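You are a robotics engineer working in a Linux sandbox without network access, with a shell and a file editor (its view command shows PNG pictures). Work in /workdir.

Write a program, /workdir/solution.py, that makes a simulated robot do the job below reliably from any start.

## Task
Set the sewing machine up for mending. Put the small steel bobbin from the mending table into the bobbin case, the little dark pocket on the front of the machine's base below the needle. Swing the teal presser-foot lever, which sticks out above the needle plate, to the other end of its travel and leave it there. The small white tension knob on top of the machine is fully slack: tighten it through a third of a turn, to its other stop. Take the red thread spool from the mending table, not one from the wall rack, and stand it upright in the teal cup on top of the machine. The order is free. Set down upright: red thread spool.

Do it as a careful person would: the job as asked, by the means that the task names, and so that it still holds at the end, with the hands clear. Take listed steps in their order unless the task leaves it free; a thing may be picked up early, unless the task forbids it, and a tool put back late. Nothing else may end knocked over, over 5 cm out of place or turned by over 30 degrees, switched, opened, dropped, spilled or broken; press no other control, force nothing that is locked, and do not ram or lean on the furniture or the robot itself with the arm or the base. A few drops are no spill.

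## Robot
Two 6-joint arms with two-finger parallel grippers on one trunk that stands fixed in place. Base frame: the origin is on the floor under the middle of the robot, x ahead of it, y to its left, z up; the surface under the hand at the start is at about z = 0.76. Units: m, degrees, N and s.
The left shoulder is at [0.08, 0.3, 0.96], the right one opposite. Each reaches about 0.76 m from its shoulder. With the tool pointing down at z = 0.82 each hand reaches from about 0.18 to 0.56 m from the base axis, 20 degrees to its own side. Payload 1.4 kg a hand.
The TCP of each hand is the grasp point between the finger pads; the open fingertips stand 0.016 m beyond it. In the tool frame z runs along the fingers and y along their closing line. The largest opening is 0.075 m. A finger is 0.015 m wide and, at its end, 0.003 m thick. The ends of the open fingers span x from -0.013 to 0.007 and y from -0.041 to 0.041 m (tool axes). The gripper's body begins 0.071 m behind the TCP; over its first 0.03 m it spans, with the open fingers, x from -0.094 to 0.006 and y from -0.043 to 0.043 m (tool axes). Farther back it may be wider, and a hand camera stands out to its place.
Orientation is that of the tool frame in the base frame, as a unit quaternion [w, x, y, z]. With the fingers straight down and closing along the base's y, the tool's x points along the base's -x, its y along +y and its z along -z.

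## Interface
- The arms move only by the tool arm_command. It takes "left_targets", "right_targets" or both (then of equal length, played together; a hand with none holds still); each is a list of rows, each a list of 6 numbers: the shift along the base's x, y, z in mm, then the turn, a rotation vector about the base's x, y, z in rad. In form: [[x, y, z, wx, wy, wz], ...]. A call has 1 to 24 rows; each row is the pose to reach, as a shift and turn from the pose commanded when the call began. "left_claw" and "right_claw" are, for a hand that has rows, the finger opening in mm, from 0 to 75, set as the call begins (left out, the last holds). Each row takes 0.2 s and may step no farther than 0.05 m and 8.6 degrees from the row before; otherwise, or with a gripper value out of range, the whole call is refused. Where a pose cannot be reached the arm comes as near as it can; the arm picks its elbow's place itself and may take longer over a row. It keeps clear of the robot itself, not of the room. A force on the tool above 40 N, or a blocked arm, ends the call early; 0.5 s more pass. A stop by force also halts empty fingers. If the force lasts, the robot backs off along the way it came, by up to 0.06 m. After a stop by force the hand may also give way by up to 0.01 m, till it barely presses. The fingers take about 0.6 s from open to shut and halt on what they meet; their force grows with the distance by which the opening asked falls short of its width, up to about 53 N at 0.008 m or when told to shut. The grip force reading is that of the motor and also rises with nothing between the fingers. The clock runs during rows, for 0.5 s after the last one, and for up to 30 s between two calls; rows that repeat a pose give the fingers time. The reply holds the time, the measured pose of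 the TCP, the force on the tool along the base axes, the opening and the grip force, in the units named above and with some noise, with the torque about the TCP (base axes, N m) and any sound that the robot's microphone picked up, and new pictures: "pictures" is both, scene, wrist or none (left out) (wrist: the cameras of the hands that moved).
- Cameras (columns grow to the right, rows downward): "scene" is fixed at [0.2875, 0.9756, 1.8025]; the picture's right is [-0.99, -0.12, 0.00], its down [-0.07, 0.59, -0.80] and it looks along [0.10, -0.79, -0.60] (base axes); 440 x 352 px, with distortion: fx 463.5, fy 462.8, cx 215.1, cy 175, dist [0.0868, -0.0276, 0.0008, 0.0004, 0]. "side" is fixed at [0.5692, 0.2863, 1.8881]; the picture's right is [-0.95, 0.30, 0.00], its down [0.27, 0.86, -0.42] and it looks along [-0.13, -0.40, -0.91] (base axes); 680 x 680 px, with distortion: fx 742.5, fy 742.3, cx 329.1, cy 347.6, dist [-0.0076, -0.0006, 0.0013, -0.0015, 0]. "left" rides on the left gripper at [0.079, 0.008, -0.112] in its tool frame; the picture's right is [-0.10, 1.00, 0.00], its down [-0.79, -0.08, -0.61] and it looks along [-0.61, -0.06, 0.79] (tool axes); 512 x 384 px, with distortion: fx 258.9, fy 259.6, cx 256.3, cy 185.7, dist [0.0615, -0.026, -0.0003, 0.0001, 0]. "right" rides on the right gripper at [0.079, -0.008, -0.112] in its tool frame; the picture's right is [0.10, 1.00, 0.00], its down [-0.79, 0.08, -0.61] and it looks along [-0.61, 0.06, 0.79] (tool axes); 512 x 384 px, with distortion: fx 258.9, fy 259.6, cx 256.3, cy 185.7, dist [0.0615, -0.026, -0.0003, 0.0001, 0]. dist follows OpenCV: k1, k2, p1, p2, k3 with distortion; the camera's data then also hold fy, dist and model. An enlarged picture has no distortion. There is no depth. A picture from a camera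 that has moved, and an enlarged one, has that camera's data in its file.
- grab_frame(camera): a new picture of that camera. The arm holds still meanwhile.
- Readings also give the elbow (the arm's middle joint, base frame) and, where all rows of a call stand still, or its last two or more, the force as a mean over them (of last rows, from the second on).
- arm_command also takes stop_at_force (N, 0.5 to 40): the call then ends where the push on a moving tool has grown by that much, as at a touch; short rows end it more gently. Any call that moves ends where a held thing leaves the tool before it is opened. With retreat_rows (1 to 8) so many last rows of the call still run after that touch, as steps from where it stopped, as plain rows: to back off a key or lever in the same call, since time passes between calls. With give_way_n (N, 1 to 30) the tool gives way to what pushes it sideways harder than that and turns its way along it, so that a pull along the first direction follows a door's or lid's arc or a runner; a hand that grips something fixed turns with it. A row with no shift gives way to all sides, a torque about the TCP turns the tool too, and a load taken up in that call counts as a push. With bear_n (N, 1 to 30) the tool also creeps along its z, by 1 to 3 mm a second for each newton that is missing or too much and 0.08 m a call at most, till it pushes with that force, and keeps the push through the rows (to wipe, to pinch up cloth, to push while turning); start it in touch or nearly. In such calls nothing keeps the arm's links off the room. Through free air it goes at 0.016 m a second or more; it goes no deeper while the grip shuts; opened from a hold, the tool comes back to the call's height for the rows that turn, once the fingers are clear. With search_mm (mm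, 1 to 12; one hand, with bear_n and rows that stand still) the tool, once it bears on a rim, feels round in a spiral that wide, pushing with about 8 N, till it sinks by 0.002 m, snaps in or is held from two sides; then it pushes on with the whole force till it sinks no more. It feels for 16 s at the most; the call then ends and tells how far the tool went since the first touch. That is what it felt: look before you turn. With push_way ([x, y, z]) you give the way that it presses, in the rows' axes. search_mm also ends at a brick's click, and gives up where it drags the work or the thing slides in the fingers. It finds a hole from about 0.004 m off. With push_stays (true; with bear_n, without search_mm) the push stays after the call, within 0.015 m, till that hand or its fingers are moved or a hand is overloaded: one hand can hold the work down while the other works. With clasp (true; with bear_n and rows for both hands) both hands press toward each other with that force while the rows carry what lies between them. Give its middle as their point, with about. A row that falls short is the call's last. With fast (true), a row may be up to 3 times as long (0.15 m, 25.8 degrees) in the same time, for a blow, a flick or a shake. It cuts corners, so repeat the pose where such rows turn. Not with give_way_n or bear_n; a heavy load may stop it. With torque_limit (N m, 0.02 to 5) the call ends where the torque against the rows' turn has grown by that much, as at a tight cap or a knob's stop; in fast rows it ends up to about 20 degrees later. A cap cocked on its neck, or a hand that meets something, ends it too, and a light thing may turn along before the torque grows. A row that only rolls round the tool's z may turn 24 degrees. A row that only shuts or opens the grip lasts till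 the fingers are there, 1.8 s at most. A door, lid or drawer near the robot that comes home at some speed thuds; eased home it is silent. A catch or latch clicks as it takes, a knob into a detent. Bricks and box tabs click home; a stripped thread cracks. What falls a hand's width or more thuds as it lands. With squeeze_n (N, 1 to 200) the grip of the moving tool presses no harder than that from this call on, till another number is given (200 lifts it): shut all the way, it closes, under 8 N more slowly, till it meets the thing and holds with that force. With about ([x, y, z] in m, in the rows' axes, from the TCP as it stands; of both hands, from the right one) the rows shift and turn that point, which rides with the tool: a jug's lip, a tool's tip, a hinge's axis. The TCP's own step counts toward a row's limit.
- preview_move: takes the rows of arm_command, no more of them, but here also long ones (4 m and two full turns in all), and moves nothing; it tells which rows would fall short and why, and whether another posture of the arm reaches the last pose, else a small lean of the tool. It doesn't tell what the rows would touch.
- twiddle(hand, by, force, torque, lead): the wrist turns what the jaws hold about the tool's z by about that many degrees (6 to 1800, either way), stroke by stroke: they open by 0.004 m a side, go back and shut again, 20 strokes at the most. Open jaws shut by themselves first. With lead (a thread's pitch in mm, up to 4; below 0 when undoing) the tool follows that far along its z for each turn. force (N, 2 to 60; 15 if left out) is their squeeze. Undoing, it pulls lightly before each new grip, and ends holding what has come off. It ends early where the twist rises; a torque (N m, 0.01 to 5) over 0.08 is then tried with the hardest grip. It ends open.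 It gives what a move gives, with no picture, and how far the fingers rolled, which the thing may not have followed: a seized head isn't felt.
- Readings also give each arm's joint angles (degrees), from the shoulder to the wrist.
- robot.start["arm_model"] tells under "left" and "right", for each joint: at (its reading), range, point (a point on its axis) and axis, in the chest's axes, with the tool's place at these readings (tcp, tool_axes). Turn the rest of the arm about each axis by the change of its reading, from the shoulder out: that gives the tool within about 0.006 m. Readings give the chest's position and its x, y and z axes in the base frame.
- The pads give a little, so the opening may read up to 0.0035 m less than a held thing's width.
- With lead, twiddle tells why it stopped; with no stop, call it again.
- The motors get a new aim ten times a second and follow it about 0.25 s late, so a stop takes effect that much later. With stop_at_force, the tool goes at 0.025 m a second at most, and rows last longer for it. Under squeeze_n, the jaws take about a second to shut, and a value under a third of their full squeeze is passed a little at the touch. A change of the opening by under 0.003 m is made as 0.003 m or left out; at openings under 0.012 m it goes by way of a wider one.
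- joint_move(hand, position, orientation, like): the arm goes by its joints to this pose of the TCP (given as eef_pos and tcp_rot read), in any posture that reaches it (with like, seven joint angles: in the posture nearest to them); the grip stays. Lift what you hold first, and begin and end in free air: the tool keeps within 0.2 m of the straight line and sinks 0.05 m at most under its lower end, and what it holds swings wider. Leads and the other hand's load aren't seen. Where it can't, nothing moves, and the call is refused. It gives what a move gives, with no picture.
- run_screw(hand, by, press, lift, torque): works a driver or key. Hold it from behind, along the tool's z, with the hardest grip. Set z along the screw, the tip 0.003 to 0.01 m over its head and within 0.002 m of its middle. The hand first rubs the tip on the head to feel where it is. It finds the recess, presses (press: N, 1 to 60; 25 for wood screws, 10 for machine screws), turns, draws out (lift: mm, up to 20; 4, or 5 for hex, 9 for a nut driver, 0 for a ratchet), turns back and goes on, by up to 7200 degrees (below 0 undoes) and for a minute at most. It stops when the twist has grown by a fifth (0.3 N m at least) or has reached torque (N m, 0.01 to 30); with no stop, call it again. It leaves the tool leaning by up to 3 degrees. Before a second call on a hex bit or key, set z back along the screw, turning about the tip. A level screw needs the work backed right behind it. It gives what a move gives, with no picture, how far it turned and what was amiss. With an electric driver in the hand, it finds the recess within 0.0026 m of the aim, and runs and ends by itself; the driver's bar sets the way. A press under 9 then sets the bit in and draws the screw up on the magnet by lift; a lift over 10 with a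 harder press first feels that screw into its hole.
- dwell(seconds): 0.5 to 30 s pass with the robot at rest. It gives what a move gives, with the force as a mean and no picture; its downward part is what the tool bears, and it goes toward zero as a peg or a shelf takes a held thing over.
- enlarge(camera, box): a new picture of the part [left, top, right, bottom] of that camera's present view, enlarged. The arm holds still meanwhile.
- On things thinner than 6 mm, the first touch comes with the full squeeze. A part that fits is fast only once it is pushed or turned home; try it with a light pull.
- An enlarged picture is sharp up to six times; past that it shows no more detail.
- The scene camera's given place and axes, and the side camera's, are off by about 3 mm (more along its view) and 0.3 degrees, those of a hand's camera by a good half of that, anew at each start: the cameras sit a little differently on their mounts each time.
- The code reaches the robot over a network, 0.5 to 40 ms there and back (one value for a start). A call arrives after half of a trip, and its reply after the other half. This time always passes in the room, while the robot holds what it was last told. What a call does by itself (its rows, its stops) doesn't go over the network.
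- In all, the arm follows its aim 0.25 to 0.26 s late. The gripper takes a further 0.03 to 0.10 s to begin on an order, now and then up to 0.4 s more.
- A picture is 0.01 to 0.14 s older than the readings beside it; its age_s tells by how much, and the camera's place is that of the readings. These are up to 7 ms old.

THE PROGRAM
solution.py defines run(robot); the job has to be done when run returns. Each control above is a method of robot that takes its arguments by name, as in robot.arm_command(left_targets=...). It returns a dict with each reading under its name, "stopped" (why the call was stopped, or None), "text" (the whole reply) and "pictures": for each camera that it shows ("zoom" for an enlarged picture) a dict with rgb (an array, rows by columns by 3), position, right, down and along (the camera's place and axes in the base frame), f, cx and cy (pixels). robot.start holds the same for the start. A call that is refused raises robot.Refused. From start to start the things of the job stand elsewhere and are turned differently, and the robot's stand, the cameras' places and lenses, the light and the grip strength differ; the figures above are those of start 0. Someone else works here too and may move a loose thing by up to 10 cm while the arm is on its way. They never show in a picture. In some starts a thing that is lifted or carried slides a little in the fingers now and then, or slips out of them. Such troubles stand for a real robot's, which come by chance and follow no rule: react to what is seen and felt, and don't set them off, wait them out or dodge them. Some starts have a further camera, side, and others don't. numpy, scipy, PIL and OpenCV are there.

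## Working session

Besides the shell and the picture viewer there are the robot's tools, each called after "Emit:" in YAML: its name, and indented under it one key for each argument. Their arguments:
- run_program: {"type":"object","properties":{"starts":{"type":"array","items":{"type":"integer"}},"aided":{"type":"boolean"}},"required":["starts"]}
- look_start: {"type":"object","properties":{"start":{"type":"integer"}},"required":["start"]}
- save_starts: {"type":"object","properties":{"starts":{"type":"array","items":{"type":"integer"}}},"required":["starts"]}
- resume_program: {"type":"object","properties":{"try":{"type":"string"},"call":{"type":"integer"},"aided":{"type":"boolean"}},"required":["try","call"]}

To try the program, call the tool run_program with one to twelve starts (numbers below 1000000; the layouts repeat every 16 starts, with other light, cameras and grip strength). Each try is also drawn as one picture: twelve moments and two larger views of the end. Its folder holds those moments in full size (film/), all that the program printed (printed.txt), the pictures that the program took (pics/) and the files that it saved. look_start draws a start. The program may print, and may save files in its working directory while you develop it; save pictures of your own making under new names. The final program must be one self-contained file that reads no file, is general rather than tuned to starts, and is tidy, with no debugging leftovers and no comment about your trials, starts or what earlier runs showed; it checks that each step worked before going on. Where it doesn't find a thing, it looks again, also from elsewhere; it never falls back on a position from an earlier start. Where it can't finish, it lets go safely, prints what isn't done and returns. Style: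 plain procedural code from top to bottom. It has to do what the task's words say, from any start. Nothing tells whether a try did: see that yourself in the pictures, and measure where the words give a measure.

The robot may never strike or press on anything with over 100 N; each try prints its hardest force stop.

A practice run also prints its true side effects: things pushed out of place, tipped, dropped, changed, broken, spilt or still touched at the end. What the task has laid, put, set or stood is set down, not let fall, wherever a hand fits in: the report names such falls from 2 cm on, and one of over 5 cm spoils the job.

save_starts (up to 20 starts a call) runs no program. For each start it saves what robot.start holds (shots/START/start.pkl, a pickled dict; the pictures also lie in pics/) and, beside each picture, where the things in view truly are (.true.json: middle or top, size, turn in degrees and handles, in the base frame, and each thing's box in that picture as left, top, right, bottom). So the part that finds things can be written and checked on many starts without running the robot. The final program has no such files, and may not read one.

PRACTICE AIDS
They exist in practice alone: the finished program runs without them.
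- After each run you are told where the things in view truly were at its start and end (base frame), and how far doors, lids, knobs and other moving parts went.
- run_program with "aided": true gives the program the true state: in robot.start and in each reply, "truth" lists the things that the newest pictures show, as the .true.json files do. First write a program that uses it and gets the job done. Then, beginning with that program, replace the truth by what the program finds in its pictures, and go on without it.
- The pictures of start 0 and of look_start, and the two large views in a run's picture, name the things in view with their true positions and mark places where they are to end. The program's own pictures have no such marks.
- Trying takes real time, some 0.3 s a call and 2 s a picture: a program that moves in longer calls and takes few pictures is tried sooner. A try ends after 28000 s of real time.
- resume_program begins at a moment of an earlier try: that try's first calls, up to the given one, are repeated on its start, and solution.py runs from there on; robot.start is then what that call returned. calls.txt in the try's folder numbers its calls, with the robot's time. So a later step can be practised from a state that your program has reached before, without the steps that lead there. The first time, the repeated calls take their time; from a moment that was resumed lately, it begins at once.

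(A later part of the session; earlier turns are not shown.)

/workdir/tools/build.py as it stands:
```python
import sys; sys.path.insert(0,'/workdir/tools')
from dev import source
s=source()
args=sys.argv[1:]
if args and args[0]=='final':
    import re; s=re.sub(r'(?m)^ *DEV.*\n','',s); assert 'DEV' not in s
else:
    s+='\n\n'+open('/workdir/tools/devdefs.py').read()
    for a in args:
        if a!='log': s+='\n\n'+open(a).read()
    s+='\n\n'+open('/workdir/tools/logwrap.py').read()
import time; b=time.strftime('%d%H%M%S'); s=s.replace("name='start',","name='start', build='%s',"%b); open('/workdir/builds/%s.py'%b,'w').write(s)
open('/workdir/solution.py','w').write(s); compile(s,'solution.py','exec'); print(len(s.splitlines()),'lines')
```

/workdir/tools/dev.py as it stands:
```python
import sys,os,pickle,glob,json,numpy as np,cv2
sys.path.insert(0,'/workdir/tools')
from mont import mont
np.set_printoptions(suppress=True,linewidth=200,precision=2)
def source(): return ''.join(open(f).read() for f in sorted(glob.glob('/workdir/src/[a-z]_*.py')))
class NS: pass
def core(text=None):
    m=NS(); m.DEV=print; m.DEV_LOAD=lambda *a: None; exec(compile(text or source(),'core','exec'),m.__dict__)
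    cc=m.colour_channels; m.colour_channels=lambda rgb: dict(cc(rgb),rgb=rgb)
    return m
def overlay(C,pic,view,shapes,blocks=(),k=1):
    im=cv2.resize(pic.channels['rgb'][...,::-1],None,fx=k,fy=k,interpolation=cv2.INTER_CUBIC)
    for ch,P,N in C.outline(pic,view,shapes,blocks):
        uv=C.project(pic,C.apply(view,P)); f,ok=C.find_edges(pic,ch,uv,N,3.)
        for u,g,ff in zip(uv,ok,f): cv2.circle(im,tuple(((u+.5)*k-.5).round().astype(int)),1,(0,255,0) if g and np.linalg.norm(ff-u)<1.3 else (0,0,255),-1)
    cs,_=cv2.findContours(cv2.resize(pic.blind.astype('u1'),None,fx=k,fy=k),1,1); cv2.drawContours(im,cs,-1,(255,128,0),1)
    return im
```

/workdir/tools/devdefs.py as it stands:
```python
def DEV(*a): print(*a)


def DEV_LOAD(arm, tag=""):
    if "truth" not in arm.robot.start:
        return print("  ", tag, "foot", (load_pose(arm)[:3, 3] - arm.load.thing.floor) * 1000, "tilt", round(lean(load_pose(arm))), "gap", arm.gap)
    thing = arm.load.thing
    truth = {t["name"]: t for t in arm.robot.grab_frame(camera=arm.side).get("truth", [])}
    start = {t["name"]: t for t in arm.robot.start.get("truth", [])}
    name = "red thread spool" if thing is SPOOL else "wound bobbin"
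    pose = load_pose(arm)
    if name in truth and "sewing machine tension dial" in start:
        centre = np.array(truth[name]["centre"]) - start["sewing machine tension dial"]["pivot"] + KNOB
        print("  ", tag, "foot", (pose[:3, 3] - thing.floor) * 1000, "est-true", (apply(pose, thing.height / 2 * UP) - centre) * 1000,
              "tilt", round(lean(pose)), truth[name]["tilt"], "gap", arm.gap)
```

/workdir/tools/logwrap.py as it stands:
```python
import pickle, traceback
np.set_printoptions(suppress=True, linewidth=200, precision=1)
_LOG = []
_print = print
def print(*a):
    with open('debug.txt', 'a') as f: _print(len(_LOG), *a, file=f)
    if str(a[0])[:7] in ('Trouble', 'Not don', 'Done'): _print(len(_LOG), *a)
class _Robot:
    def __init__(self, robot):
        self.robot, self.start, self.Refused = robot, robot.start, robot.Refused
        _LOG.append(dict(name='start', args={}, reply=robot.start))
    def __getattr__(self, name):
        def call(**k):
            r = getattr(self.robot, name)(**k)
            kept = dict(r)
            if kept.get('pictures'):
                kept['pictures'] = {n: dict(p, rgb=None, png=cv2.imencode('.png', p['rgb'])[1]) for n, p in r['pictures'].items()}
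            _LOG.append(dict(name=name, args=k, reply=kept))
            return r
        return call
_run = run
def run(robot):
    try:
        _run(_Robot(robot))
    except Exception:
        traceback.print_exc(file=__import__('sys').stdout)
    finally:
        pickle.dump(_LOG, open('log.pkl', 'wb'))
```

Emit:
run_program:
  starts: [40960,51217,61442,71683,81932,92173,102414,112655]

```text
start 40960: the program ran to its end; ended at 252 s after 181 calls; force stops 0; side effects: none; picture: runs/031_start40960/film.png
truly, at the start (base frame, m): wound bobbin middle [0.39, 0.032, 0.766], turned -129.0 degrees; sewing machine bobbin case top [0.543, 0.046, 0.792], turned -90.0 degrees; sewing machine foot lever middle [0.589, 0.002, 0.948], turned to 0.0 degrees (shut 0.0, open 35.0); sewing machine tension dial middle [0.658, -0.04, 1.06], turned to 0.0 degrees (shut 0.0, open 120.0); red thread spool middle [0.372, -0.269, 0.787], turned 171.0 degrees; sewing machine spool cup top [0.668, -0.19, 1.052], turned -90.0 degrees; blue thread spool middle [0.448, -0.35, 0.787], turned 0.0 degrees; white thread spool middle [0.458, -0.39, 0.787], turned 0.0 degrees; denim patch middle [0.447, 0.243, 0.761], its own corners [[0.488, 0.166, 0.761], [0.513, 0.292, 0.761], [0.408, 0.319, 0.761], [0.384, 0.193, 0.761]], 100% lying open; sewing machine power switch middle [0.556, -0.25, 0.796], turned to -0.0 degrees (shut 0.0, open 20.0); sewing machine stitch dial middle [0.581, -0.225, 0.9], turned to 0.0 degrees (shut 0.0, open 120.0); bobbin winder button middle [0.56, -0.52, 0.797], slid to -0.0 (shut 0.0, open 0.003); sewing machine hand wheel middle [0.658, -0.302, 1.0], turned to -0.0 degrees (shut 0.0, open 360.0); bobbin winder middle [0.588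, -0.52, 0.788], turned -90.0 degrees; sewing machine middle [0.633, -0.1, 0.916], turned -90.0 degrees; sewing machine start button middle [0.604, 0.048, 0.94], slid to -0.0 (shut 0.0, open 0.003)
truly, at the end (base frame, m): wound bobbin middle [0.542, 0.045, 0.8], turned -95.0 degrees; sewing machine bobbin case top [0.543, 0.046, 0.792], turned -90.0 degrees; sewing machine foot lever middle [0.6, 0.002, 0.914], turned to 35.0 degrees (shut 0.0, open 35.0); sewing machine tension dial middle [0.658, -0.04, 1.06], turned to 120.0 degrees (shut 0.0, open 120.0); red thread spool middle [0.669, -0.191, 1.081], turned 140.0 degrees; sewing machine spool cup top [0.668, -0.19, 1.052], turned -90.0 degrees; blue thread spool middle [0.448, -0.35, 0.787], turned 0.0 degrees; white thread spool middle [0.458, -0.39, 0.787], turned 0.0 degrees; denim patch middle [0.447, 0.243, 0.761], its own corners [[0.488, 0.166, 0.761], [0.513, 0.292, 0.761], [0.408, 0.319, 0.761], [0.384, 0.193, 0.761]], 100% lying open; sewing machine stitch dial middle [0.581, -0.225, 0.9], turned to 0.0 degrees (shut 0.0, open 120.0); sewing machine power switch middle [0.556, -0.25, 0.796], turned to -0.0 degrees (shut 0.0, open 20.0); sewing machine hand wheel middle [0.658, -0.302, 1.0], turned to -0.0 degrees (shut 0.0, open 360.0); bobbin winder button middle [0.56, -0.52, 0.797], slid to -0.0 (shut 0.0, open 0.003); bobbin winder spindle middle [0.6, -0.48, 0.8], turned to -0.0 degrees (shut 0.0, open 360.0); sewing machine start button middle [0.604, 0.048, 0.94], slid to -0.0 (shut 0.0, open 0.003); sewing machine middle [0.633, -0.1, 0.916], turned -90.0 degrees
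truly, parts that move: sewing machine foot lever turns from 0 (shut) to 35 (open) degrees: 0 at the start, 0 to 35 on the way, 35 at the end; sewing machine tension dial turns from 0 (shut) to 120 (open) degrees: 0 at the start, 0 to 120 on the way, 120 at the end; sewing machine power switch turns from 0 (shut) to 20 (open) degrees: -0 at the start, -0 to -0 on the way, -0 at the end; sewing machine stitch dial turns from 0 (shut) to 120 (open) degrees: 0 at the start, 0 to 0 on the way, 0 at the end; bobbin winder button slides from 0 (shut) to 3 (open) mm: -0 at the start, -0 to -0 on the way, -0 at the end; sewing machine hand wheel turns from 0 (shut) to 360 (open) degrees: -0 at the start, -0 to -0 on the way, -0 at the end; sewing machine start button slides from 0 (shut) to 3 (open) mm: -0 at the start, -0 to -0 on the way, -0 at the end; sewing machine needle bar slides from 0 (shut) to 24 (open) mm: -0 at the start, -0 to -0 on the way, -0 at the end
Done: the machine is set up.

start 51217: the program ran to its end; ended at 243 s after 173 calls; force stops 0; side effects: none; picture: runs/031_start51217/film.png
truly, at the start (base frame, m): wound bobbin middle [0.411, 0.042, 0.766], turned -140.0 degrees; sewing machine bobbin case top [0.543, 0.046, 0.792], turned -90.0 degrees; sewing machine foot lever middle [0.589, 0.002, 0.948], turned to 0.0 degrees (shut 0.0, open 35.0); sewing machine tension dial middle [0.658, -0.04, 1.06], turned to 0.0 degrees (shut 0.0, open 120.0); red thread spool middle [0.447, -0.216, 0.787], turned 126.0 degrees; sewing machine spool cup top [0.668, -0.19, 1.052], turned -90.0 degrees; blue thread spool middle [0.448, -0.35, 0.787], turned 0.0 degrees; white thread spool middle [0.458, -0.39, 0.787], turned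 0.0 degrees; denim patch middle [0.447, 0.243, 0.761], its own corners [[0.488, 0.166, 0.761], [0.513, 0.292, 0.761], [0.408, 0.319, 0.761], [0.384, 0.193, 0.761]], 100% lying open; sewing machine power switch middle [0.556, -0.25, 0.796], turned to -0.0 degrees (shut 0.0, open 20.0); sewing machine stitch dial middle [0.581, -0.225, 0.9], turned to 0.0 degrees (shut 0.0, open 120.0); sewing machine hand wheel middle [0.658, -0.302, 1.0], turned to -0.0 degrees (shut 0.0, open 360.0); bobbin winder button middle [0.56, -0.52, 0.797], slid to -0.0 (shut 0.0, open 0.003); bobbin winder middle [0.588, -0.52, 0.788], turned -90.0 degrees; sewing machine middle [0.633, -0.1, 0.916], turned -90.0 degrees; sewing machine needle bar middle [0.636, 0.046, 0.914], slid to -0.0 (shut 0.0, open 0.024)
truly, at the end (base frame, m): wound bobbin middle [0.544, 0.046, 0.8], turned -127.0 degrees; sewing machine bobbin case top [0.543, 0.046, 0.792], turned -90.0 degrees; sewing machine foot lever middle [0.6, 0.002, 0.914], turned to 35.0 degrees (shut 0.0, open 35.0); sewing machine tension dial middle [0.658, -0.04, 1.06], turned to 120.0 degrees (shut 0.0, open 120.0); red thread spool middle [0.67, -0.191, 1.081], turned 123.0 degrees; sewing machine spool cup top [0.668, -0.19, 1.052], turned -90.0 degrees; blue thread spool middle [0.448, -0.35, 0.787], turned 0.0 degrees; white thread spool middle [0.458, -0.39, 0.787], turned 0.0 degrees; denim patch middle [0.447, 0.243, 0.761], its own corners [[0.488, 0.166, 0.761], [0.513, 0.292, 0.761], [0.408, 0.319, 0.761], [0.384, 0.193, 0.761]], 100% lying open; sewing machine stitch dial middle [0.581, -0.225, 0.9], turned to 0.0 degrees (shut 0.0, open 120.0); sewing machine power switch middle [0.556, -0.25, 0.796], turned to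 -0.0 degrees (shut 0.0, open 20.0); sewing machine hand wheel middle [0.658, -0.302, 1.0], turned to -0.0 degrees (shut 0.0, open 360.0); bobbin winder button middle [0.56, -0.52, 0.797], slid to -0.0 (shut 0.0, open 0.003); bobbin winder spindle middle [0.6, -0.48, 0.8], turned to -0.0 degrees (shut 0.0, open 360.0); sewing machine start button middle [0.604, 0.048, 0.94], slid to -0.0 (shut 0.0, open 0.003); sewing machine middle [0.633, -0.1, 0.916], turned -90.0 degrees
truly, parts that move: sewing machine foot lever turns from 0 (shut) to 35 (open) degrees: 0 at the start, 0 to 35 on the way, 35 at the end; sewing machine tension dial turns from 0 (shut) to 120 (open) degrees: 0 at the start, 0 to 120 on the way, 120 at the end; sewing machine power switch turns from 0 (shut) to 20 (open) degrees: -0 at the start, -0 to -0 on the way, -0 at the end; sewing machine stitch dial turns from 0 (shut) to 120 (open) degrees: 0 at the start, 0 to 0 on the way, 0 at the end; sewing machine hand wheel turns from 0 (shut) to 360 (open) degrees: -0 at the start, -0 to -0 on the way, -0 at the end; bobbin winder button slides from 0 (shut) to 3 (open) mm: -0 at the start, -0 to -0 on the way, -0 at the end; sewing machine needle bar slides from 0 (shut) to 24 (open) mm: -0 at the start, -0 to -0 on the way, -0 at the end; sewing machine presser foot slides from 0 (shut) to 13 (open) mm: 0 at the start, 0 to 13 on the way, 13 at the end
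Done: the machine is set up.

start 61442: the program ran to its end; ended at 251 s after 177 calls; force stops 0; side effects: none; picture: runs/031_start61442/film.png
truly, at the start (base frame, m): wound bobbin middle [0.433, -0.047, 0.766], turned 54.0 degrees; sewing machine bobbin case top [0.543, 0.046, 0.792], turned -90.0 degrees; sewing machine foot lever middle [0.589, 0.002, 0.948], turned to 0.0 degrees (shut 0.0, open 35.0); sewing machine tension dial middle [0.658, -0.04, 1.06], turned to 0.0 degrees (shut 0.0, open 120.0); red thread spool middle [0.387, -0.208, 0.787], turned 107.0 degrees; sewing machine spool cup top [0.668, -0.19, 1.052], turned -90.0 degrees; blue thread spool middle [0.448, -0.35, 0.787], turned 0.0 degrees; denim patch middle [0.447, 0.243, 0.761], its own corners [[0.488, 0.166, 0.761], [0.513, 0.292, 0.761], [0.408, 0.319, 0.761], [0.384, 0.193, 0.761]], 100% lying open; white thread spool middle [0.458, -0.39, 0.787], turned 0.0 degrees; sewing machine power switch middle [0.556, -0.25, 0.796], turned to -0.0 degrees (shut 0.0, open 20.0); sewing machine stitch dial middle [0.581, -0.225, 0.9], turned to 0.0 degrees (shut 0.0, open 120.0); bobbin winder spindle middle [0.6, -0.48, 0.8], turned to -0.0 degrees (shut 0.0, open 360.0); sewing machine hand wheel middle [0.658, -0.302, 1.0], turned to -0.0 degrees (shut 0.0, open 360.0); bobbin winder button middle [0.56, -0.52, 0.797], slid to -0.0 (shut 0.0, open 0.003); bobbin winder middle [0.588, -0.52, 0.788], turned -90.0 degrees; sewing machine middle [0.633, -0.1, 0.916], turned -90.0 degrees
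truly, at the end (base frame, m): wound bobbin middle [0.542, 0.046, 0.8], turned 92.0 degrees; sewing machine bobbin case top [0.543, 0.046, 0.792], turned -90.0 degrees; sewing machine foot lever middle [0.6, 0.002, 0.914], turned to 35.0 degrees (shut 0.0, open 35.0); sewing machine tension dial middle [0.658, -0.04, 1.06], turned to 120.0 degrees (shut 0.0, open 120.0); red thread spool middle [0.671, -0.19, 1.081], turned 78.0 degrees; sewing machine spool cup top [0.668, -0.19, 1.052], turned -90.0 degrees; blue thread spool middle [0.448, -0.35, 0.787], turned 0.0 degrees; white thread spool middle [0.458, -0.39, 0.787], turned 0.0 degrees; denim patch middle [0.447, 0.243, 0.761], its own corners [[0.488, 0.166, 0.761], [0.513, 0.292, 0.761], [0.408, 0.319, 0.761], [0.384, 0.193, 0.761]], 100% lying open; sewing machine stitch dial middle [0.581, -0.225, 0.9], turned to 0.0 degrees (shut 0.0, open 120.0); sewing machine power switch middle [0.556, -0.25, 0.796], turned to -0.0 degrees (shut 0.0, open 20.0); sewing machine hand wheel middle [0.658, -0.302, 1.0], turned to 0.0 degrees (shut 0.0, open 360.0); bobbin winder button middle [0.56, -0.52, 0.797], slid to -0.0 (shut 0.0, open 0.003); bobbin winder spindle middle [0.6, -0.48, 0.8], turned to -0.0 degrees (shut 0.0, open 360.0); sewing machine start button middle [0.604, 0.048, 0.94], slid to -0.0 (shut 0.0, open 0.003); sewing machine middle [0.633, -0.1, 0.916], turned -90.0 degrees
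truly, parts that move: sewing machine foot lever turns from 0 (shut) to 35 (open) degrees: 0 at the start, 0 to 35 on the way, 35 at the end; sewing machine tension dial turns from 0 (shut) to 120 (open) degrees: 0 at the start, 0 to 120 on the way, 120 at the end; sewing machine power switch turns from 0 (shut) to 20 (open) degrees: -0 at the start, -0 to -0 on the way, -0 at the end; sewing machine stitch dial turns from 0 (shut) to 120 (open) degrees: 0 at the start, 0 to 0 on the way, 0 at the end; bobbin winder spindle turns from 0 (shut) to 360 (open) degrees: -0 at the start, -0 to -0 on the way, -0 at the end; sewing machine hand wheel turns from 0 (shut) to 360 (open) degrees: -0 at the start, -0 to -0 on the way, 0 at the end; bobbin winder button slides from 0 (shut) to 3 (open) mm: -0 at the start, -0 to -0 on the way, -0 at the end; sewing machine start button slides from 0 (shut) to 3 (open) mm: -0 at the start, -0 to -0 on the way, -0 at the end
Done: the machine is set up.

start 71683: the program ran to its end; ended at 265 s after 188 calls; force stops 0; side effects: none; picture: runs/031_start71683/film.png
truly, at the start (base frame, m): wound bobbin middle [0.477, 0.093, 0.766], turned 56.0 degrees; sewing machine bobbin case top [0.543, 0.146, 0.792], turned -90.0 degrees; sewing machine foot lever middle [0.589, 0.102, 0.948], turned to 0.0 degrees (shut 0.0, open 35.0); sewing machine tension dial middle [0.658, 0.06, 1.06], turned to 0.0 degrees (shut 0.0, open 120.0); red thread spool middle [0.477, -0.134, 0.787], turned 63.0 degrees; sewing machine spool cup top [0.668, -0.09, 1.052], turned -90.0 degrees; white thread spool middle [0.458, -0.29, 0.787], turned 0.0 degrees; blue thread spool middle [0.448, -0.25, 0.787], turned 0.0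 degrees; denim patch middle [0.447, 0.343, 0.761], its own corners [[0.488, 0.266, 0.761], [0.513, 0.392, 0.761], [0.408, 0.419, 0.761], [0.384, 0.293, 0.761]], 100% lying open; bobbin winder button middle [0.56, -0.42, 0.797], slid to -0.0 (shut 0.0, open 0.003); bobbin winder spindle middle [0.6, -0.38, 0.8], turned to -0.0 degrees (shut 0.0, open 360.0); sewing machine power switch middle [0.556, -0.15, 0.796], turned to -0.0 degrees (shut 0.0, open 20.0); bobbin winder middle [0.588, -0.42, 0.788], turned -90.0 degrees; sewing machine stitch dial middle [0.581, -0.125, 0.9], turned to 0.0 degrees (shut 0.0, open 120.0); sewing machine start button middle [0.604, 0.148, 0.94], slid to -0.0 (shut 0.0, open 0.003); sewing machine needle bar middle [0.636, 0.146, 0.914], slid to -0.0 (shut 0.0, open 0.024)
truly, at the end (base frame, m): wound bobbin middle [0.542, 0.148, 0.8], turned 77.0 degrees; sewing machine bobbin case top [0.543, 0.146, 0.792], turned -90.0 degrees; sewing machine foot lever middle [0.6, 0.102, 0.914], turned to 35.0 degrees (shut 0.0, open 35.0); sewing machine tension dial middle [0.658, 0.06, 1.06], turned to 120.0 degrees (shut 0.0, open 120.0); red thread spool middle [0.671, -0.092, 1.081], turned 74.0 degrees; sewing machine spool cup top [0.668, -0.09, 1.052], turned -90.0 degrees; white thread spool middle [0.458, -0.29, 0.787], turned 0.0 degrees; blue thread spool middle [0.448, -0.25, 0.787], turned 0.0 degrees; denim patch middle [0.447, 0.343, 0.761], its own corners [[0.488, 0.266, 0.761], [0.513, 0.392, 0.761], [0.408, 0.419, 0.761], [0.384, 0.293, 0.761]], 100% lying open; sewing machine start button middle [0.604, 0.148, 0.94], slid to -0.0 (shut 0.0, open 0.003); sewing machine stitch dial middle [0.581, -0.125, 0.9], turned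 to 0.0 degrees (shut 0.0, open 120.0); bobbin winder button middle [0.56, -0.42, 0.797], slid to -0.0 (shut 0.0, open 0.003); sewing machine power switch middle [0.556, -0.15, 0.796], turned to -0.0 degrees (shut 0.0, open 20.0); sewing machine hand wheel middle [0.658, -0.202, 1.0], turned to 0.0 degrees (shut 0.0, open 360.0); sewing machine needle bar middle [0.636, 0.146, 0.914], slid to -0.0 (shut 0.0, open 0.024); bobbin winder middle [0.588, -0.42, 0.788], turned -90.0 degrees
truly, parts that move: sewing machine foot lever turns from 0 (shut) to 35 (open) degrees: 0 at the start, 0 to 35 on the way, 35 at the end; sewing machine tension dial turns from 0 (shut) to 120 (open) degrees: 0 at the start, 0 to 120 on the way, 120 at the end; bobbin winder button slides from 0 (shut) to 3 (open) mm: -0 at the start, -0 to -0 on the way, -0 at the end; bobbin winder spindle turns from 0 (shut) to 360 (open) degrees: -0 at the start, -0 to -0 on the way, -0 at the end; sewing machine power switch turns from 0 (shut) to 20 (open) degrees: -0 at the start, -0 to -0 on the way, -0 at the end; sewing machine stitch dial turns from 0 (shut) to 120 (open) degrees: 0 at the start, 0 to 0 on the way, 0 at the end; sewing machine start button slides from 0 (shut) to 3 (open) mm: -0 at the start, -0 to -0 on the way, -0 at the end; sewing machine needle bar slides from 0 (shut) to 24 (open) mm: -0 at the start, -0 to -0 on the way, -0 at the end
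Done: the machine is set up.

start 81932: the program ran to its end; ended at 385 s after 295 calls; force stops 0; side effects: none; picture: runs/031_start81932/film.png
truly, at the start (base frame, m): wound bobbin middle [0.411, 0.115, 0.766], turned 37.0 degrees; sewing machine bobbin case top [0.543, 0.146, 0.792], turned -90.0 degrees; sewing machine foot lever middle [0.589, 0.102, 0.948], turned to 0.0 degrees (shut 0.0, open 35.0); sewing machine tension dial middle [0.658, 0.06, 1.06], turned to 0.0 degrees (shut 0.0, open 120.0); red thread spool middle [0.388, -0.142, 0.787], turned -60.0 degrees; sewing machine spool cup top [0.668, -0.09, 1.052], turned -90.0 degrees; white thread spool middle [0.458, -0.29, 0.787], turned 0.0 degrees; blue thread spool middle [0.448, -0.25, 0.787], turned 0.0 degrees; denim patch middle [0.447, 0.343, 0.761], its own corners [[0.488, 0.266, 0.761], [0.513, 0.392, 0.761], [0.408, 0.419, 0.761], [0.384, 0.293, 0.761]], 100% lying open; bobbin winder button middle [0.56, -0.42, 0.797], slid to -0.0 (shut 0.0, open 0.003); sewing machine power switch middle [0.556, -0.15, 0.796], turned to -0.0 degrees (shut 0.0, open 20.0); bobbin winder spindle middle [0.6, -0.38, 0.8], turned to -0.0 degrees (shut 0.0, open 360.0); bobbin winder middle [0.588, -0.42, 0.788], turned -90.0 degrees; sewing machine stitch dial middle [0.581, -0.125, 0.9], turned to 0.0 degrees (shut 0.0, open 120.0); sewing machine start button middle [0.604, 0.148, 0.94], slid to -0.0 (shut 0.0, open 0.003); sewing machine hand wheel middle [0.658, -0.202, 1.0], turned to -0.0 degrees (shut 0.0, open 360.0)
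truly, at the end (base frame, m): wound bobbin middle [0.541, 0.147, 0.8], turned 54.0 degrees; sewing machine bobbin case top [0.543, 0.146, 0.792], turned -90.0 degrees; sewing machine foot lever middle [0.6, 0.102, 0.914], turned to 35.0 degrees (shut 0.0, open 35.0); sewing machine tension dial middle [0.658, 0.06, 1.06], turned to 120.0 degrees (shut 0.0, open 120.0); red thread spool middle [0.672, -0.089, 1.081], turned -71.0 degrees; sewing machine spool cup top [0.668, -0.09, 1.052], turned -90.0 degrees; white thread spool middle [0.458, -0.29, 0.787], turned 0.0 degrees; blue thread spool middle [0.448, -0.25, 0.787], turned 0.0 degrees; denim patch middle [0.447, 0.343, 0.761], its own corners [[0.488, 0.266, 0.761], [0.513, 0.392, 0.761], [0.408, 0.419, 0.761], [0.384, 0.293, 0.761]], 100% lying open; sewing machine stitch dial middle [0.581, -0.125, 0.9], turned to 0.0 degrees (shut 0.0, open 120.0); sewing machine start button middle [0.604, 0.148, 0.94], slid to -0.0 (shut 0.0, open 0.003); bobbin winder button middle [0.56, -0.42, 0.797], slid to -0.0 (shut 0.0, open 0.003); sewing machine hand wheel middle [0.658, -0.202, 1.0], turned to -0.0 degrees (shut 0.0, open 360.0); sewing machine power switch middle [0.556, -0.15, 0.796], turned to -0.0 degrees (shut 0.0, open 20.0); bobbin winder spindle middle [0.6, -0.38, 0.8], turned to -0.0 degrees (shut 0.0, open 360.0); sewing machine needle bar middle [0.636, 0.146, 0.914], slid to -0.0 (shut 0.0, open 0.024)
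truly, parts that move: sewing machine foot lever turns from 0 (shut) to 35 (open) degrees: 0 at the start, 0 to 35 on the way, 35 at the end; sewing machine tension dial turns from 0 (shut) to 120 (open) degrees: 0 at the start, 0 to 120 on the way, 120 at the end; bobbin winder button slides from 0 (shut) to 3 (open) mm: -0 at the start, -0 to -0 on the way, -0 at the end; sewing machine power switch turns from 0 (shut) to 20 (open) degrees: -0 at the start, -0 to -0 on the way, -0 at the end; bobbin winder spindle turns from 0 (shut) to 360 (open) degrees: -0 at the start, -0 to -0 on the way, -0 at the end; sewing machine stitch dial turns from 0 (shut) to 120 (open) degrees: 0 at the start, 0 to 0 on the way, 0 at the end; sewing machine start button slides from 0 (shut) to 3 (open) mm: -0 at the start, -0 to -0 on the way, -0 at the end; sewing machine hand wheel turns from 0 (shut) to 360 (open) degrees: -0 at the start, -0 to -0 on the way, -0 at the end
Trouble: the bobbin does not go into its case
Done: the machine is set up.

start 92173: the program ran to its end; ended at 243 s after 177 calls; force stops 0; side effects: none; picture: runs/031_start92173/film.png
truly, at the start (base frame, m): wound bobbin middle [0.483, 0.127, 0.766], turned 60.0 degrees; sewing machine bobbin case top [0.543, 0.196, 0.792], turned -90.0 degrees; sewing machine foot lever middle [0.589, 0.152, 0.948], turned to 0.0 degrees (shut 0.0, open 35.0); sewing machine tension dial middle [0.658, 0.11, 1.06], turned to 0.0 degrees (shut 0.0, open 120.0); red thread spool middle [0.388, -0.132, 0.787], turned 31.0 degrees; sewing machine spool cup top [0.668, -0.04, 1.052], turned -90.0 degrees; white thread spool middle [0.458, -0.24, 0.787], turned 0.0 degrees; blue thread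 spool middle [0.448, -0.2, 0.787], turned 0.0 degrees; denim patch middle [0.447, 0.393, 0.761], its own corners [[0.488, 0.316, 0.761], [0.513, 0.442, 0.761], [0.408, 0.469, 0.761], [0.384, 0.343, 0.761]], 100% lying open; bobbin winder button middle [0.56, -0.37, 0.797], slid to -0.0 (shut 0.0, open 0.003); bobbin winder spindle middle [0.6, -0.33, 0.8], turned to -0.0 degrees (shut 0.0, open 360.0); bobbin winder middle [0.588, -0.37, 0.788], turned -90.0 degrees; sewing machine start button middle [0.604, 0.198, 0.94], slid to -0.0 (shut 0.0, open 0.003); sewing machine power switch middle [0.556, -0.1, 0.796], turned to -0.0 degrees (shut 0.0, open 20.0); sewing machine stitch dial middle [0.581, -0.075, 0.9], turned to 0.0 degrees (shut 0.0, open 120.0); button blank middle [0.508, -0.57, 0.763], turned 0.0 degrees
truly, at the end (base frame, m): wound bobbin middle [0.543, 0.196, 0.8], turned 77.0 degrees; sewing machine bobbin case top [0.543, 0.196, 0.792], turned -90.0 degrees; sewing machine foot lever middle [0.6, 0.152, 0.914], turned to 35.0 degrees (shut 0.0, open 35.0); sewing machine tension dial middle [0.658, 0.11, 1.06], turned to 120.0 degrees (shut 0.0, open 120.0); red thread spool middle [0.671, -0.039, 1.081], turned 22.0 degrees; sewing machine spool cup top [0.668, -0.04, 1.052], turned -90.0 degrees; white thread spool middle [0.458, -0.24, 0.787], turned 0.0 degrees; blue thread spool middle [0.448, -0.2, 0.787], turned 0.0 degrees; denim patch middle [0.447, 0.393, 0.761], its own corners [[0.488, 0.316, 0.761], [0.513, 0.442, 0.761], [0.408, 0.469, 0.761], [0.384, 0.343, 0.761]], 100% lying open; sewing machine start button middle [0.604, 0.198, 0.94], slid to -0.0 (shut 0.0, open 0.003); bobbin winder button middle [0.56, -0.37, 0.797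], slid to -0.0 (shut 0.0, open 0.003); sewing machine needle bar middle [0.636, 0.196, 0.914], slid to -0.0 (shut 0.0, open 0.024); bobbin winder spindle middle [0.6, -0.33, 0.8], turned to -0.0 degrees (shut 0.0, open 360.0); bobbin winder middle [0.588, -0.37, 0.788], turned -90.0 degrees; sewing machine stitch dial middle [0.581, -0.075, 0.9], turned to 0.0 degrees (shut 0.0, open 120.0); sewing machine hand wheel middle [0.658, -0.152, 1.0], turned to 0.0 degrees (shut 0.0, open 360.0)
truly, parts that move: sewing machine foot lever turns from 0 (shut) to 35 (open) degrees: 0 at the start, 0 to 35 on the way, 35 at the end; sewing machine tension dial turns from 0 (shut) to 120 (open) degrees: 0 at the start, 0 to 120 on the way, 120 at the end; bobbin winder button slides from 0 (shut) to 3 (open) mm: -0 at the start, -0 to -0 on the way, -0 at the end; bobbin winder spindle turns from 0 (shut) to 360 (open) degrees: -0 at the start, -0 to -0 on the way, -0 at the end; sewing machine start button slides from 0 (shut) to 3 (open) mm: -0 at the start, -0 to -0 on the way, -0 at the end; sewing machine power switch turns from 0 (shut) to 20 (open) degrees: -0 at the start, -0 to -0 on the way, -0 at the end; sewing machine stitch dial turns from 0 (shut) to 120 (open) degrees: 0 at the start, 0 to 0 on the way, 0 at the end; sewing machine hand wheel turns from 0 (shut) to 360 (open) degrees: -0 at the start, -0 to -0 on the way, 0 at the end
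Done: the machine is set up.

start 102414: the program ran to its end; ended at 289 s after 207 calls; force stops 0; side effects: none; picture: runs/031_start102414/film.png
truly, at the start (base frame, m): wound bobbin middle [0.426, 0.108, 0.766], turned 110.0 degrees; sewing machine bobbin case top [0.543, 0.096, 0.792], turned -90.0 degrees; sewing machine foot lever middle [0.589, 0.052, 0.948], turned to 0.0 degrees (shut 0.0, open 35.0); sewing machine tension dial middle [0.658, 0.01, 1.06], turned to 0.0 degrees (shut 0.0, open 120.0); red thread spool middle [0.492, -0.018, 0.787], turned -60.0 degrees; sewing machine spool cup top [0.668, -0.14, 1.052], turned -90.0 degrees; blue thread spool middle [0.448, -0.3, 0.787], turned 0.0 degrees; white thread spool middle [0.458, -0.34, 0.787], turned 0.0 degrees; denim patch middle [0.447, 0.293, 0.761], its own corners [[0.488, 0.216, 0.761], [0.513, 0.342, 0.761], [0.408, 0.369, 0.761], [0.384, 0.243, 0.761]], 100% lying open; sewing machine power switch middle [0.556, -0.2, 0.796], turned to -0.0 degrees (shut 0.0, open 20.0); sewing machine stitch dial middle [0.581, -0.175, 0.9], turned to 0.0 degrees (shut 0.0, open 120.0); bobbin winder button middle [0.56, -0.47, 0.797], slid to -0.0 (shut 0.0, open 0.003); bobbin winder middle [0.588, -0.47, 0.788], turned -90.0 degrees; sewing machine hand wheel middle [0.658, -0.252, 1.0], turned to -0.0 degrees (shut 0.0, open 360.0); sewing machine start button middle [0.604, 0.098, 0.94], slid to -0.0 (shut 0.0, open 0.003); sewing machine needle bar middle [0.636, 0.096, 0.914], slid to -0.0 (shut 0.0, open 0.024)
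truly, at the end (base frame, m): wound bobbin middle [0.542, 0.097, 0.8], turned 133.0 degrees; sewing machine bobbin case top [0.543, 0.096, 0.792], turned -90.0 degrees; sewing machine foot lever middle [0.6, 0.052, 0.914], turned to 35.0 degrees (shut 0.0, open 35.0); sewing machine tension dial middle [0.658, 0.01, 1.06], turned to 120.0 degrees (shut 0.0, open 120.0); red thread spool middle [0.668, -0.14, 1.081], turned -100.0 degrees; sewing machine spool cup top [0.668, -0.14, 1.052], turned -90.0 degrees; blue thread spool middle [0.448, -0.3, 0.787], turned 0.0 degrees; white thread spool middle [0.458, -0.34, 0.787], turned 0.0 degrees; denim patch middle [0.447, 0.293, 0.761], its own corners [[0.488, 0.216, 0.761], [0.513, 0.342, 0.761], [0.408, 0.369, 0.761], [0.384, 0.243, 0.761]], 100% lying open; sewing machine stitch dial middle [0.581, -0.175, 0.9], turned to 0.0 degrees (shut 0.0, open 120.0); sewing machine power switch middle [0.556, -0.2, 0.796], turned to -0.0 degrees (shut 0.0, open 20.0); sewing machine hand wheel middle [0.658, -0.252, 1.0], turned to -0.0 degrees (shut 0.0, open 360.0); sewing machine start button middle [0.604, 0.098, 0.94], slid to -0.0 (shut 0.0, open 0.003); bobbin winder button middle [0.56, -0.47, 0.797], slid to -0.0 (shut 0.0, open 0.003); bobbin winder spindle middle [0.6, -0.43, 0.8], turned to -0.0 degrees (shut 0.0, open 360.0); bobbin winder middle [0.588, -0.47, 0.788], turned -90.0 degrees
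truly, parts that move: sewing machine foot lever turns from 0 (shut) to 35 (open) degrees: 0 at the start, 0 to 35 on the way, 35 at the end; sewing machine tension dial turns from 0 (shut) to 120 (open) degrees: 0 at the start, 0 to 120 on the way, 120 at the end; sewing machine power switch turns from 0 (shut) to 20 (open) degrees: -0 at the start, -0 to -0 on the way, -0 at the end; sewing machine stitch dial turns from 0 (shut) to 120 (open) degrees: 0 at the start, 0 to 0 on the way, 0 at the end; bobbin winder button slides from 0 (shut) to 3 (open) mm: -0 at the start, -0 to -0 on the way, -0 at the end; sewing machine hand wheel turns from 0 (shut) to 360 (open) degrees: -0 at the start, -0 to -0 on the way, -0 at the end; sewing machine start button slides from 0 (shut) to 3 (open) mm: -0 at the start, -0 to -0 on the way, -0 at the end; sewing machine needle bar slides from 0 (shut) to 24 (open) mm: -0 at the start, -0 to -0 on the way, -0 at the end
Trouble: the red spool is no longer where it was
Done: the machine is set up.

start 112655: the program ran to its end; ended at 285 s after 206 calls; force stops 0; side effects: none; picture: runs/031_start112655/film.png
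truly, at the start (base frame, m): wound bobbin middle [0.544, -0.015, 0.766], turned -169.0 degrees; sewing machine bobbin case top [0.593, 0.046, 0.792], turned -90.0 degrees; sewing machine foot lever middle [0.639, 0.002, 0.948], turned to 0.0 degrees (shut 0.0, open 35.0); sewing machine tension dial middle [0.708, -0.04, 1.06], turned to 0.0 degrees (shut 0.0, open 120.0); red thread spool middle [0.497, -0.018, 0.787], turned -66.0 degrees; sewing machine spool cup top [0.718, -0.19, 1.052], turned -90.0 degrees; blue thread spool middle [0.498, -0.35, 0.787], turned 0.0 degrees; denim patch middle [0.497, 0.243, 0.761], its own corners [[0.538, 0.166, 0.761], [0.563, 0.292, 0.761], [0.458, 0.319, 0.761], [0.434, 0.193, 0.761]], 100% lying open; white thread spool middle [0.508, -0.39, 0.787], turned 0.0 degrees; sewing machine power switch middle [0.606, -0.25, 0.796], turned to -0.0 degrees (shut 0.0, open 20.0); sewing machine stitch dial middle [0.631, -0.225, 0.9], turned to 0.0 degrees (shut 0.0, open 120.0); bobbin winder button middle [0.61, -0.52, 0.797], slid to -0.0 (shut 0.0, open 0.003); bobbin winder spindle middle [0.65, -0.48, 0.8], turned to -0.0 degrees (shut 0.0, open 360.0); sewing machine hand wheel middle [0.708, -0.302, 1.0], turned to -0.0 degrees (shut 0.0, open 360.0); bobbin winder middle [0.638, -0.52, 0.788], turned -90.0 degrees; sewing machine middle [0.683, -0.1, 0.916], turned -90.0 degrees
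truly, at the end (base frame, m): wound bobbin middle [0.593, 0.047, 0.8], turned 176.0 degrees; sewing machine bobbin case top [0.593, 0.046, 0.792], turned -90.0 degrees; sewing machine foot lever middle [0.65, 0.002, 0.914], turned to 35.0 degrees (shut 0.0, open 35.0); sewing machine tension dial middle [0.708, -0.04, 1.06], turned to 120.0 degrees (shut 0.0, open 120.0); red thread spool middle [0.719, -0.19, 1.081], turned -79.0 degrees; sewing machine spool cup top [0.718, -0.19, 1.052], turned -90.0 degrees; blue thread spool middle [0.498, -0.35, 0.787], turned 0.0 degrees; white thread spool middle [0.508, -0.39, 0.787], turned 0.0 degrees; denim patch middle [0.497, 0.243, 0.761], its own corners [[0.538, 0.166, 0.761], [0.563, 0.292, 0.761], [0.458, 0.319, 0.761], [0.434, 0.193, 0.761]], 100% lying open; sewing machine stitch dial middle [0.631, -0.225, 0.9], turned to 0.0 degrees (shut 0.0, open 120.0); sewing machine power switch middle [0.606, -0.25, 0.796], turned to -0.0 degrees (shut 0.0, open 20.0); sewing machine hand wheel middle [0.708, -0.302, 1.0], turned to -0.0 degrees (shut 0.0, open 360.0); bobbin winder button middle [0.61, -0.52, 0.797], slid to -0.0 (shut 0.0, open 0.003); bobbin winder spindle middle [0.65, -0.48, 0.8], turned to -0.0 degrees (shut 0.0, open 360.0); sewing machine start button middle [0.654, 0.048, 0.94], slid to -0.0 (shut 0.0, open 0.003); sewing machine middle [0.683, -0.1, 0.916], turned -90.0 degrees
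truly, parts that move: sewing machine foot lever turns from 0 (shut) to 35 (open) degrees: 0 at the start, 0 to 35 on the way, 35 at the end; sewing machine tension dial turns from 0 (shut) to 120 (open) degrees: 0 at the start, 0 to 120 on the way, 120 at the end; sewing machine power switch turns from 0 (shut) to 20 (open) degrees: -0 at the start, -0 to -0 on the way, -0 at the end; sewing machine stitch dial turns from 0 (shut) to 120 (open) degrees: 0 at the start, 0 to 0 on the way, 0 at the end; bobbin winder button slides from 0 (shut) to 3 (open) mm: -0 at the start, -0 to -0 on the way, -0 at the end; bobbin winder spindle turns from 0 (shut) to 360 (open) degrees: -0 at the start, -0 to -0 on the way, -0 at the end; sewing machine hand wheel turns from 0 (shut) to 360 (open) degrees: -0 at the start, -0 to -0 on the way, -0 at the end; sewing machine start button slides from 0 (shut) to 3 (open) mm: -0 at the start, -0 to -0 on the way, -0 at the end
Trouble: the red spool is no longer where it was
Done: the machine is set up.
```

```bash
cd /workdir && python3 tools/build.py log; ls runs/031_start81932 runs/031_start81932/pics | head -20; cat runs/031_start81932/printed.txt
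```

```text
1409 lines
runs/031_start81932:
calls.txt
film
film.png
pics
printed.txt
solution.py

runs/031_start81932/pics:
000_left.json
000_left.png
000_right.json
000_right.png
000_scene.json
000_scene.png
000_side.json
000_side.png
001_side.json
001_side.png
006_left.json
Trouble: the bobbin does not go into its case
Done: the machine is set up.
```

Emit:
run_program:
  starts: [81932]

```text
start 81932: the program ran to its end; ended at 264 s after 188 calls; force stops 0; side effects: none; picture: runs/032_start81932/film.png
truly, at the start (base frame, m): wound bobbin middle [0.411, 0.115, 0.766], turned 37.0 degrees; sewing machine bobbin case top [0.543, 0.146, 0.792], turned -90.0 degrees; sewing machine foot lever middle [0.589, 0.102, 0.948], turned to 0.0 degrees (shut 0.0, open 35.0); sewing machine tension dial middle [0.658, 0.06, 1.06], turned to 0.0 degrees (shut 0.0, open 120.0); red thread spool middle [0.388, -0.142, 0.787], turned -60.0 degrees; sewing machine spool cup top [0.668, -0.09, 1.052], turned -90.0 degrees; white thread spool middle [0.458, -0.29, 0.787], turned 0.0 degrees; blue thread spool middle [0.448, -0.25, 0.787], turned 0.0 degrees; denim patch middle [0.447, 0.343, 0.761], its own corners [[0.488, 0.266, 0.761], [0.513, 0.392, 0.761], [0.408, 0.419, 0.761], [0.384, 0.293, 0.761]], 100% lying open; bobbin winder button middle [0.56, -0.42, 0.797], slid to -0.0 (shut 0.0, open 0.003); sewing machine power switch middle [0.556, -0.15, 0.796], turned to -0.0 degrees (shut 0.0, open 20.0); bobbin winder spindle middle [0.6, -0.38, 0.8], turned to -0.0 degrees (shut 0.0, open 360.0); bobbin winder middle [0.588, -0.42, 0.788], turned -90.0 degrees; sewing machine stitch dial middle [0.581, -0.125, 0.9], turned to 0.0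 degrees (shut 0.0, open 120.0); sewing machine start button middle [0.604, 0.148, 0.94], slid to -0.0 (shut 0.0, open 0.003); sewing machine hand wheel middle [0.658, -0.202, 1.0], turned to -0.0 degrees (shut 0.0, open 360.0)
truly, at the end (base frame, m): wound bobbin middle [0.542, 0.146, 0.8], turned 55.0 degrees; sewing machine bobbin case top [0.543, 0.146, 0.792], turned -90.0 degrees; sewing machine foot lever middle [0.6, 0.102, 0.914], turned to 35.0 degrees (shut 0.0, open 35.0); sewing machine tension dial middle [0.658, 0.06, 1.06], turned to 120.0 degrees (shut 0.0, open 120.0); red thread spool middle [0.67, -0.09, 1.081], turned -71.0 degrees; sewing machine spool cup top [0.668, -0.09, 1.052], turned -90.0 degrees; white thread spool middle [0.458, -0.29, 0.787], turned 0.0 degrees; blue thread spool middle [0.448, -0.25, 0.787], turned 0.0 degrees; denim patch middle [0.447, 0.343, 0.761], its own corners [[0.488, 0.266, 0.761], [0.513, 0.392, 0.761], [0.408, 0.419, 0.761], [0.384, 0.293, 0.761]], 100% lying open; sewing machine stitch dial middle [0.581, -0.125, 0.9], turned to 0.0 degrees (shut 0.0, open 120.0); sewing machine start button middle [0.604, 0.148, 0.94], slid to -0.0 (shut 0.0, open 0.003); bobbin winder button middle [0.56, -0.42, 0.797], slid to -0.0 (shut 0.0, open 0.003); sewing machine power switch middle [0.556, -0.15, 0.796], turned to -0.0 degrees (shut 0.0, open 20.0); sewing machine hand wheel middle [0.658, -0.202, 1.0], turned to -0.0 degrees (shut 0.0, open 360.0); bobbin winder spindle middle [0.6, -0.38, 0.8], turned to -0.0 degrees (shut 0.0, open 360.0); sewing machine needle bar middle [0.636, 0.146, 0.914], slid to -0.0 (shut 0.0, open 0.024)
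truly, parts that move: sewing machine foot lever turns from 0 (shut) to 35 (open) degrees: 0 at the start, 0 to 35 on the way, 35 at the end; sewing machine tension dial turns from 0 (shut) to 120 (open) degrees: 0 at the start, 0 to 120 on the way, 120 at the end; bobbin winder button slides from 0 (shut) to 3 (open) mm: -0 at the start, -0 to -0 on the way, -0 at the end; sewing machine power switch turns from 0 (shut) to 20 (open) degrees: -0 at the start, -0 to -0 on the way, -0 at the end; bobbin winder spindle turns from 0 (shut) to 360 (open) degrees: -0 at the start, -0 to -0 on the way, -0 at the end; sewing machine stitch dial turns from 0 (shut) to 120 (open) degrees: 0 at the start, 0 to 0 on the way, 0 at the end; sewing machine start button slides from 0 (shut) to 3 (open) mm: -0 at the start, -0 to -0 on the way, -0 at the end; sewing machine hand wheel turns from 0 (shut) to 360 (open) degrees: -0 at the start, -0 to -0 on the way, -0 at the end
```

```bash
cd /workdir && cp tmp/final_a.py solution.py && md5sum solution.py && wc -l solution.py && ls runs | tail -20 && ls runs/031_start81932 && cat runs/031_start81932/printed.txt && wc -l runs/031_start81932/calls.txt
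```

```text
90e278be8b42cfa8440e8d76b7a604ca  solution.py
1338 solution.py
028_start306
028_start307
029_start305
030_start308
030_start309
030_start310
030_start311
030_start312
030_start313
030_start314
030_start315
031_start102414
031_start112655
031_start40960
031_start51217
031_start61442
031_start71683
031_start81932
031_start92173
032_start81932
calls.txt
film
film.png
pics
printed.txt
solution.py
Trouble: the bobbin does not go into its case
Done: the machine is set up.
295 runs/031_start81932/calls.txt
```

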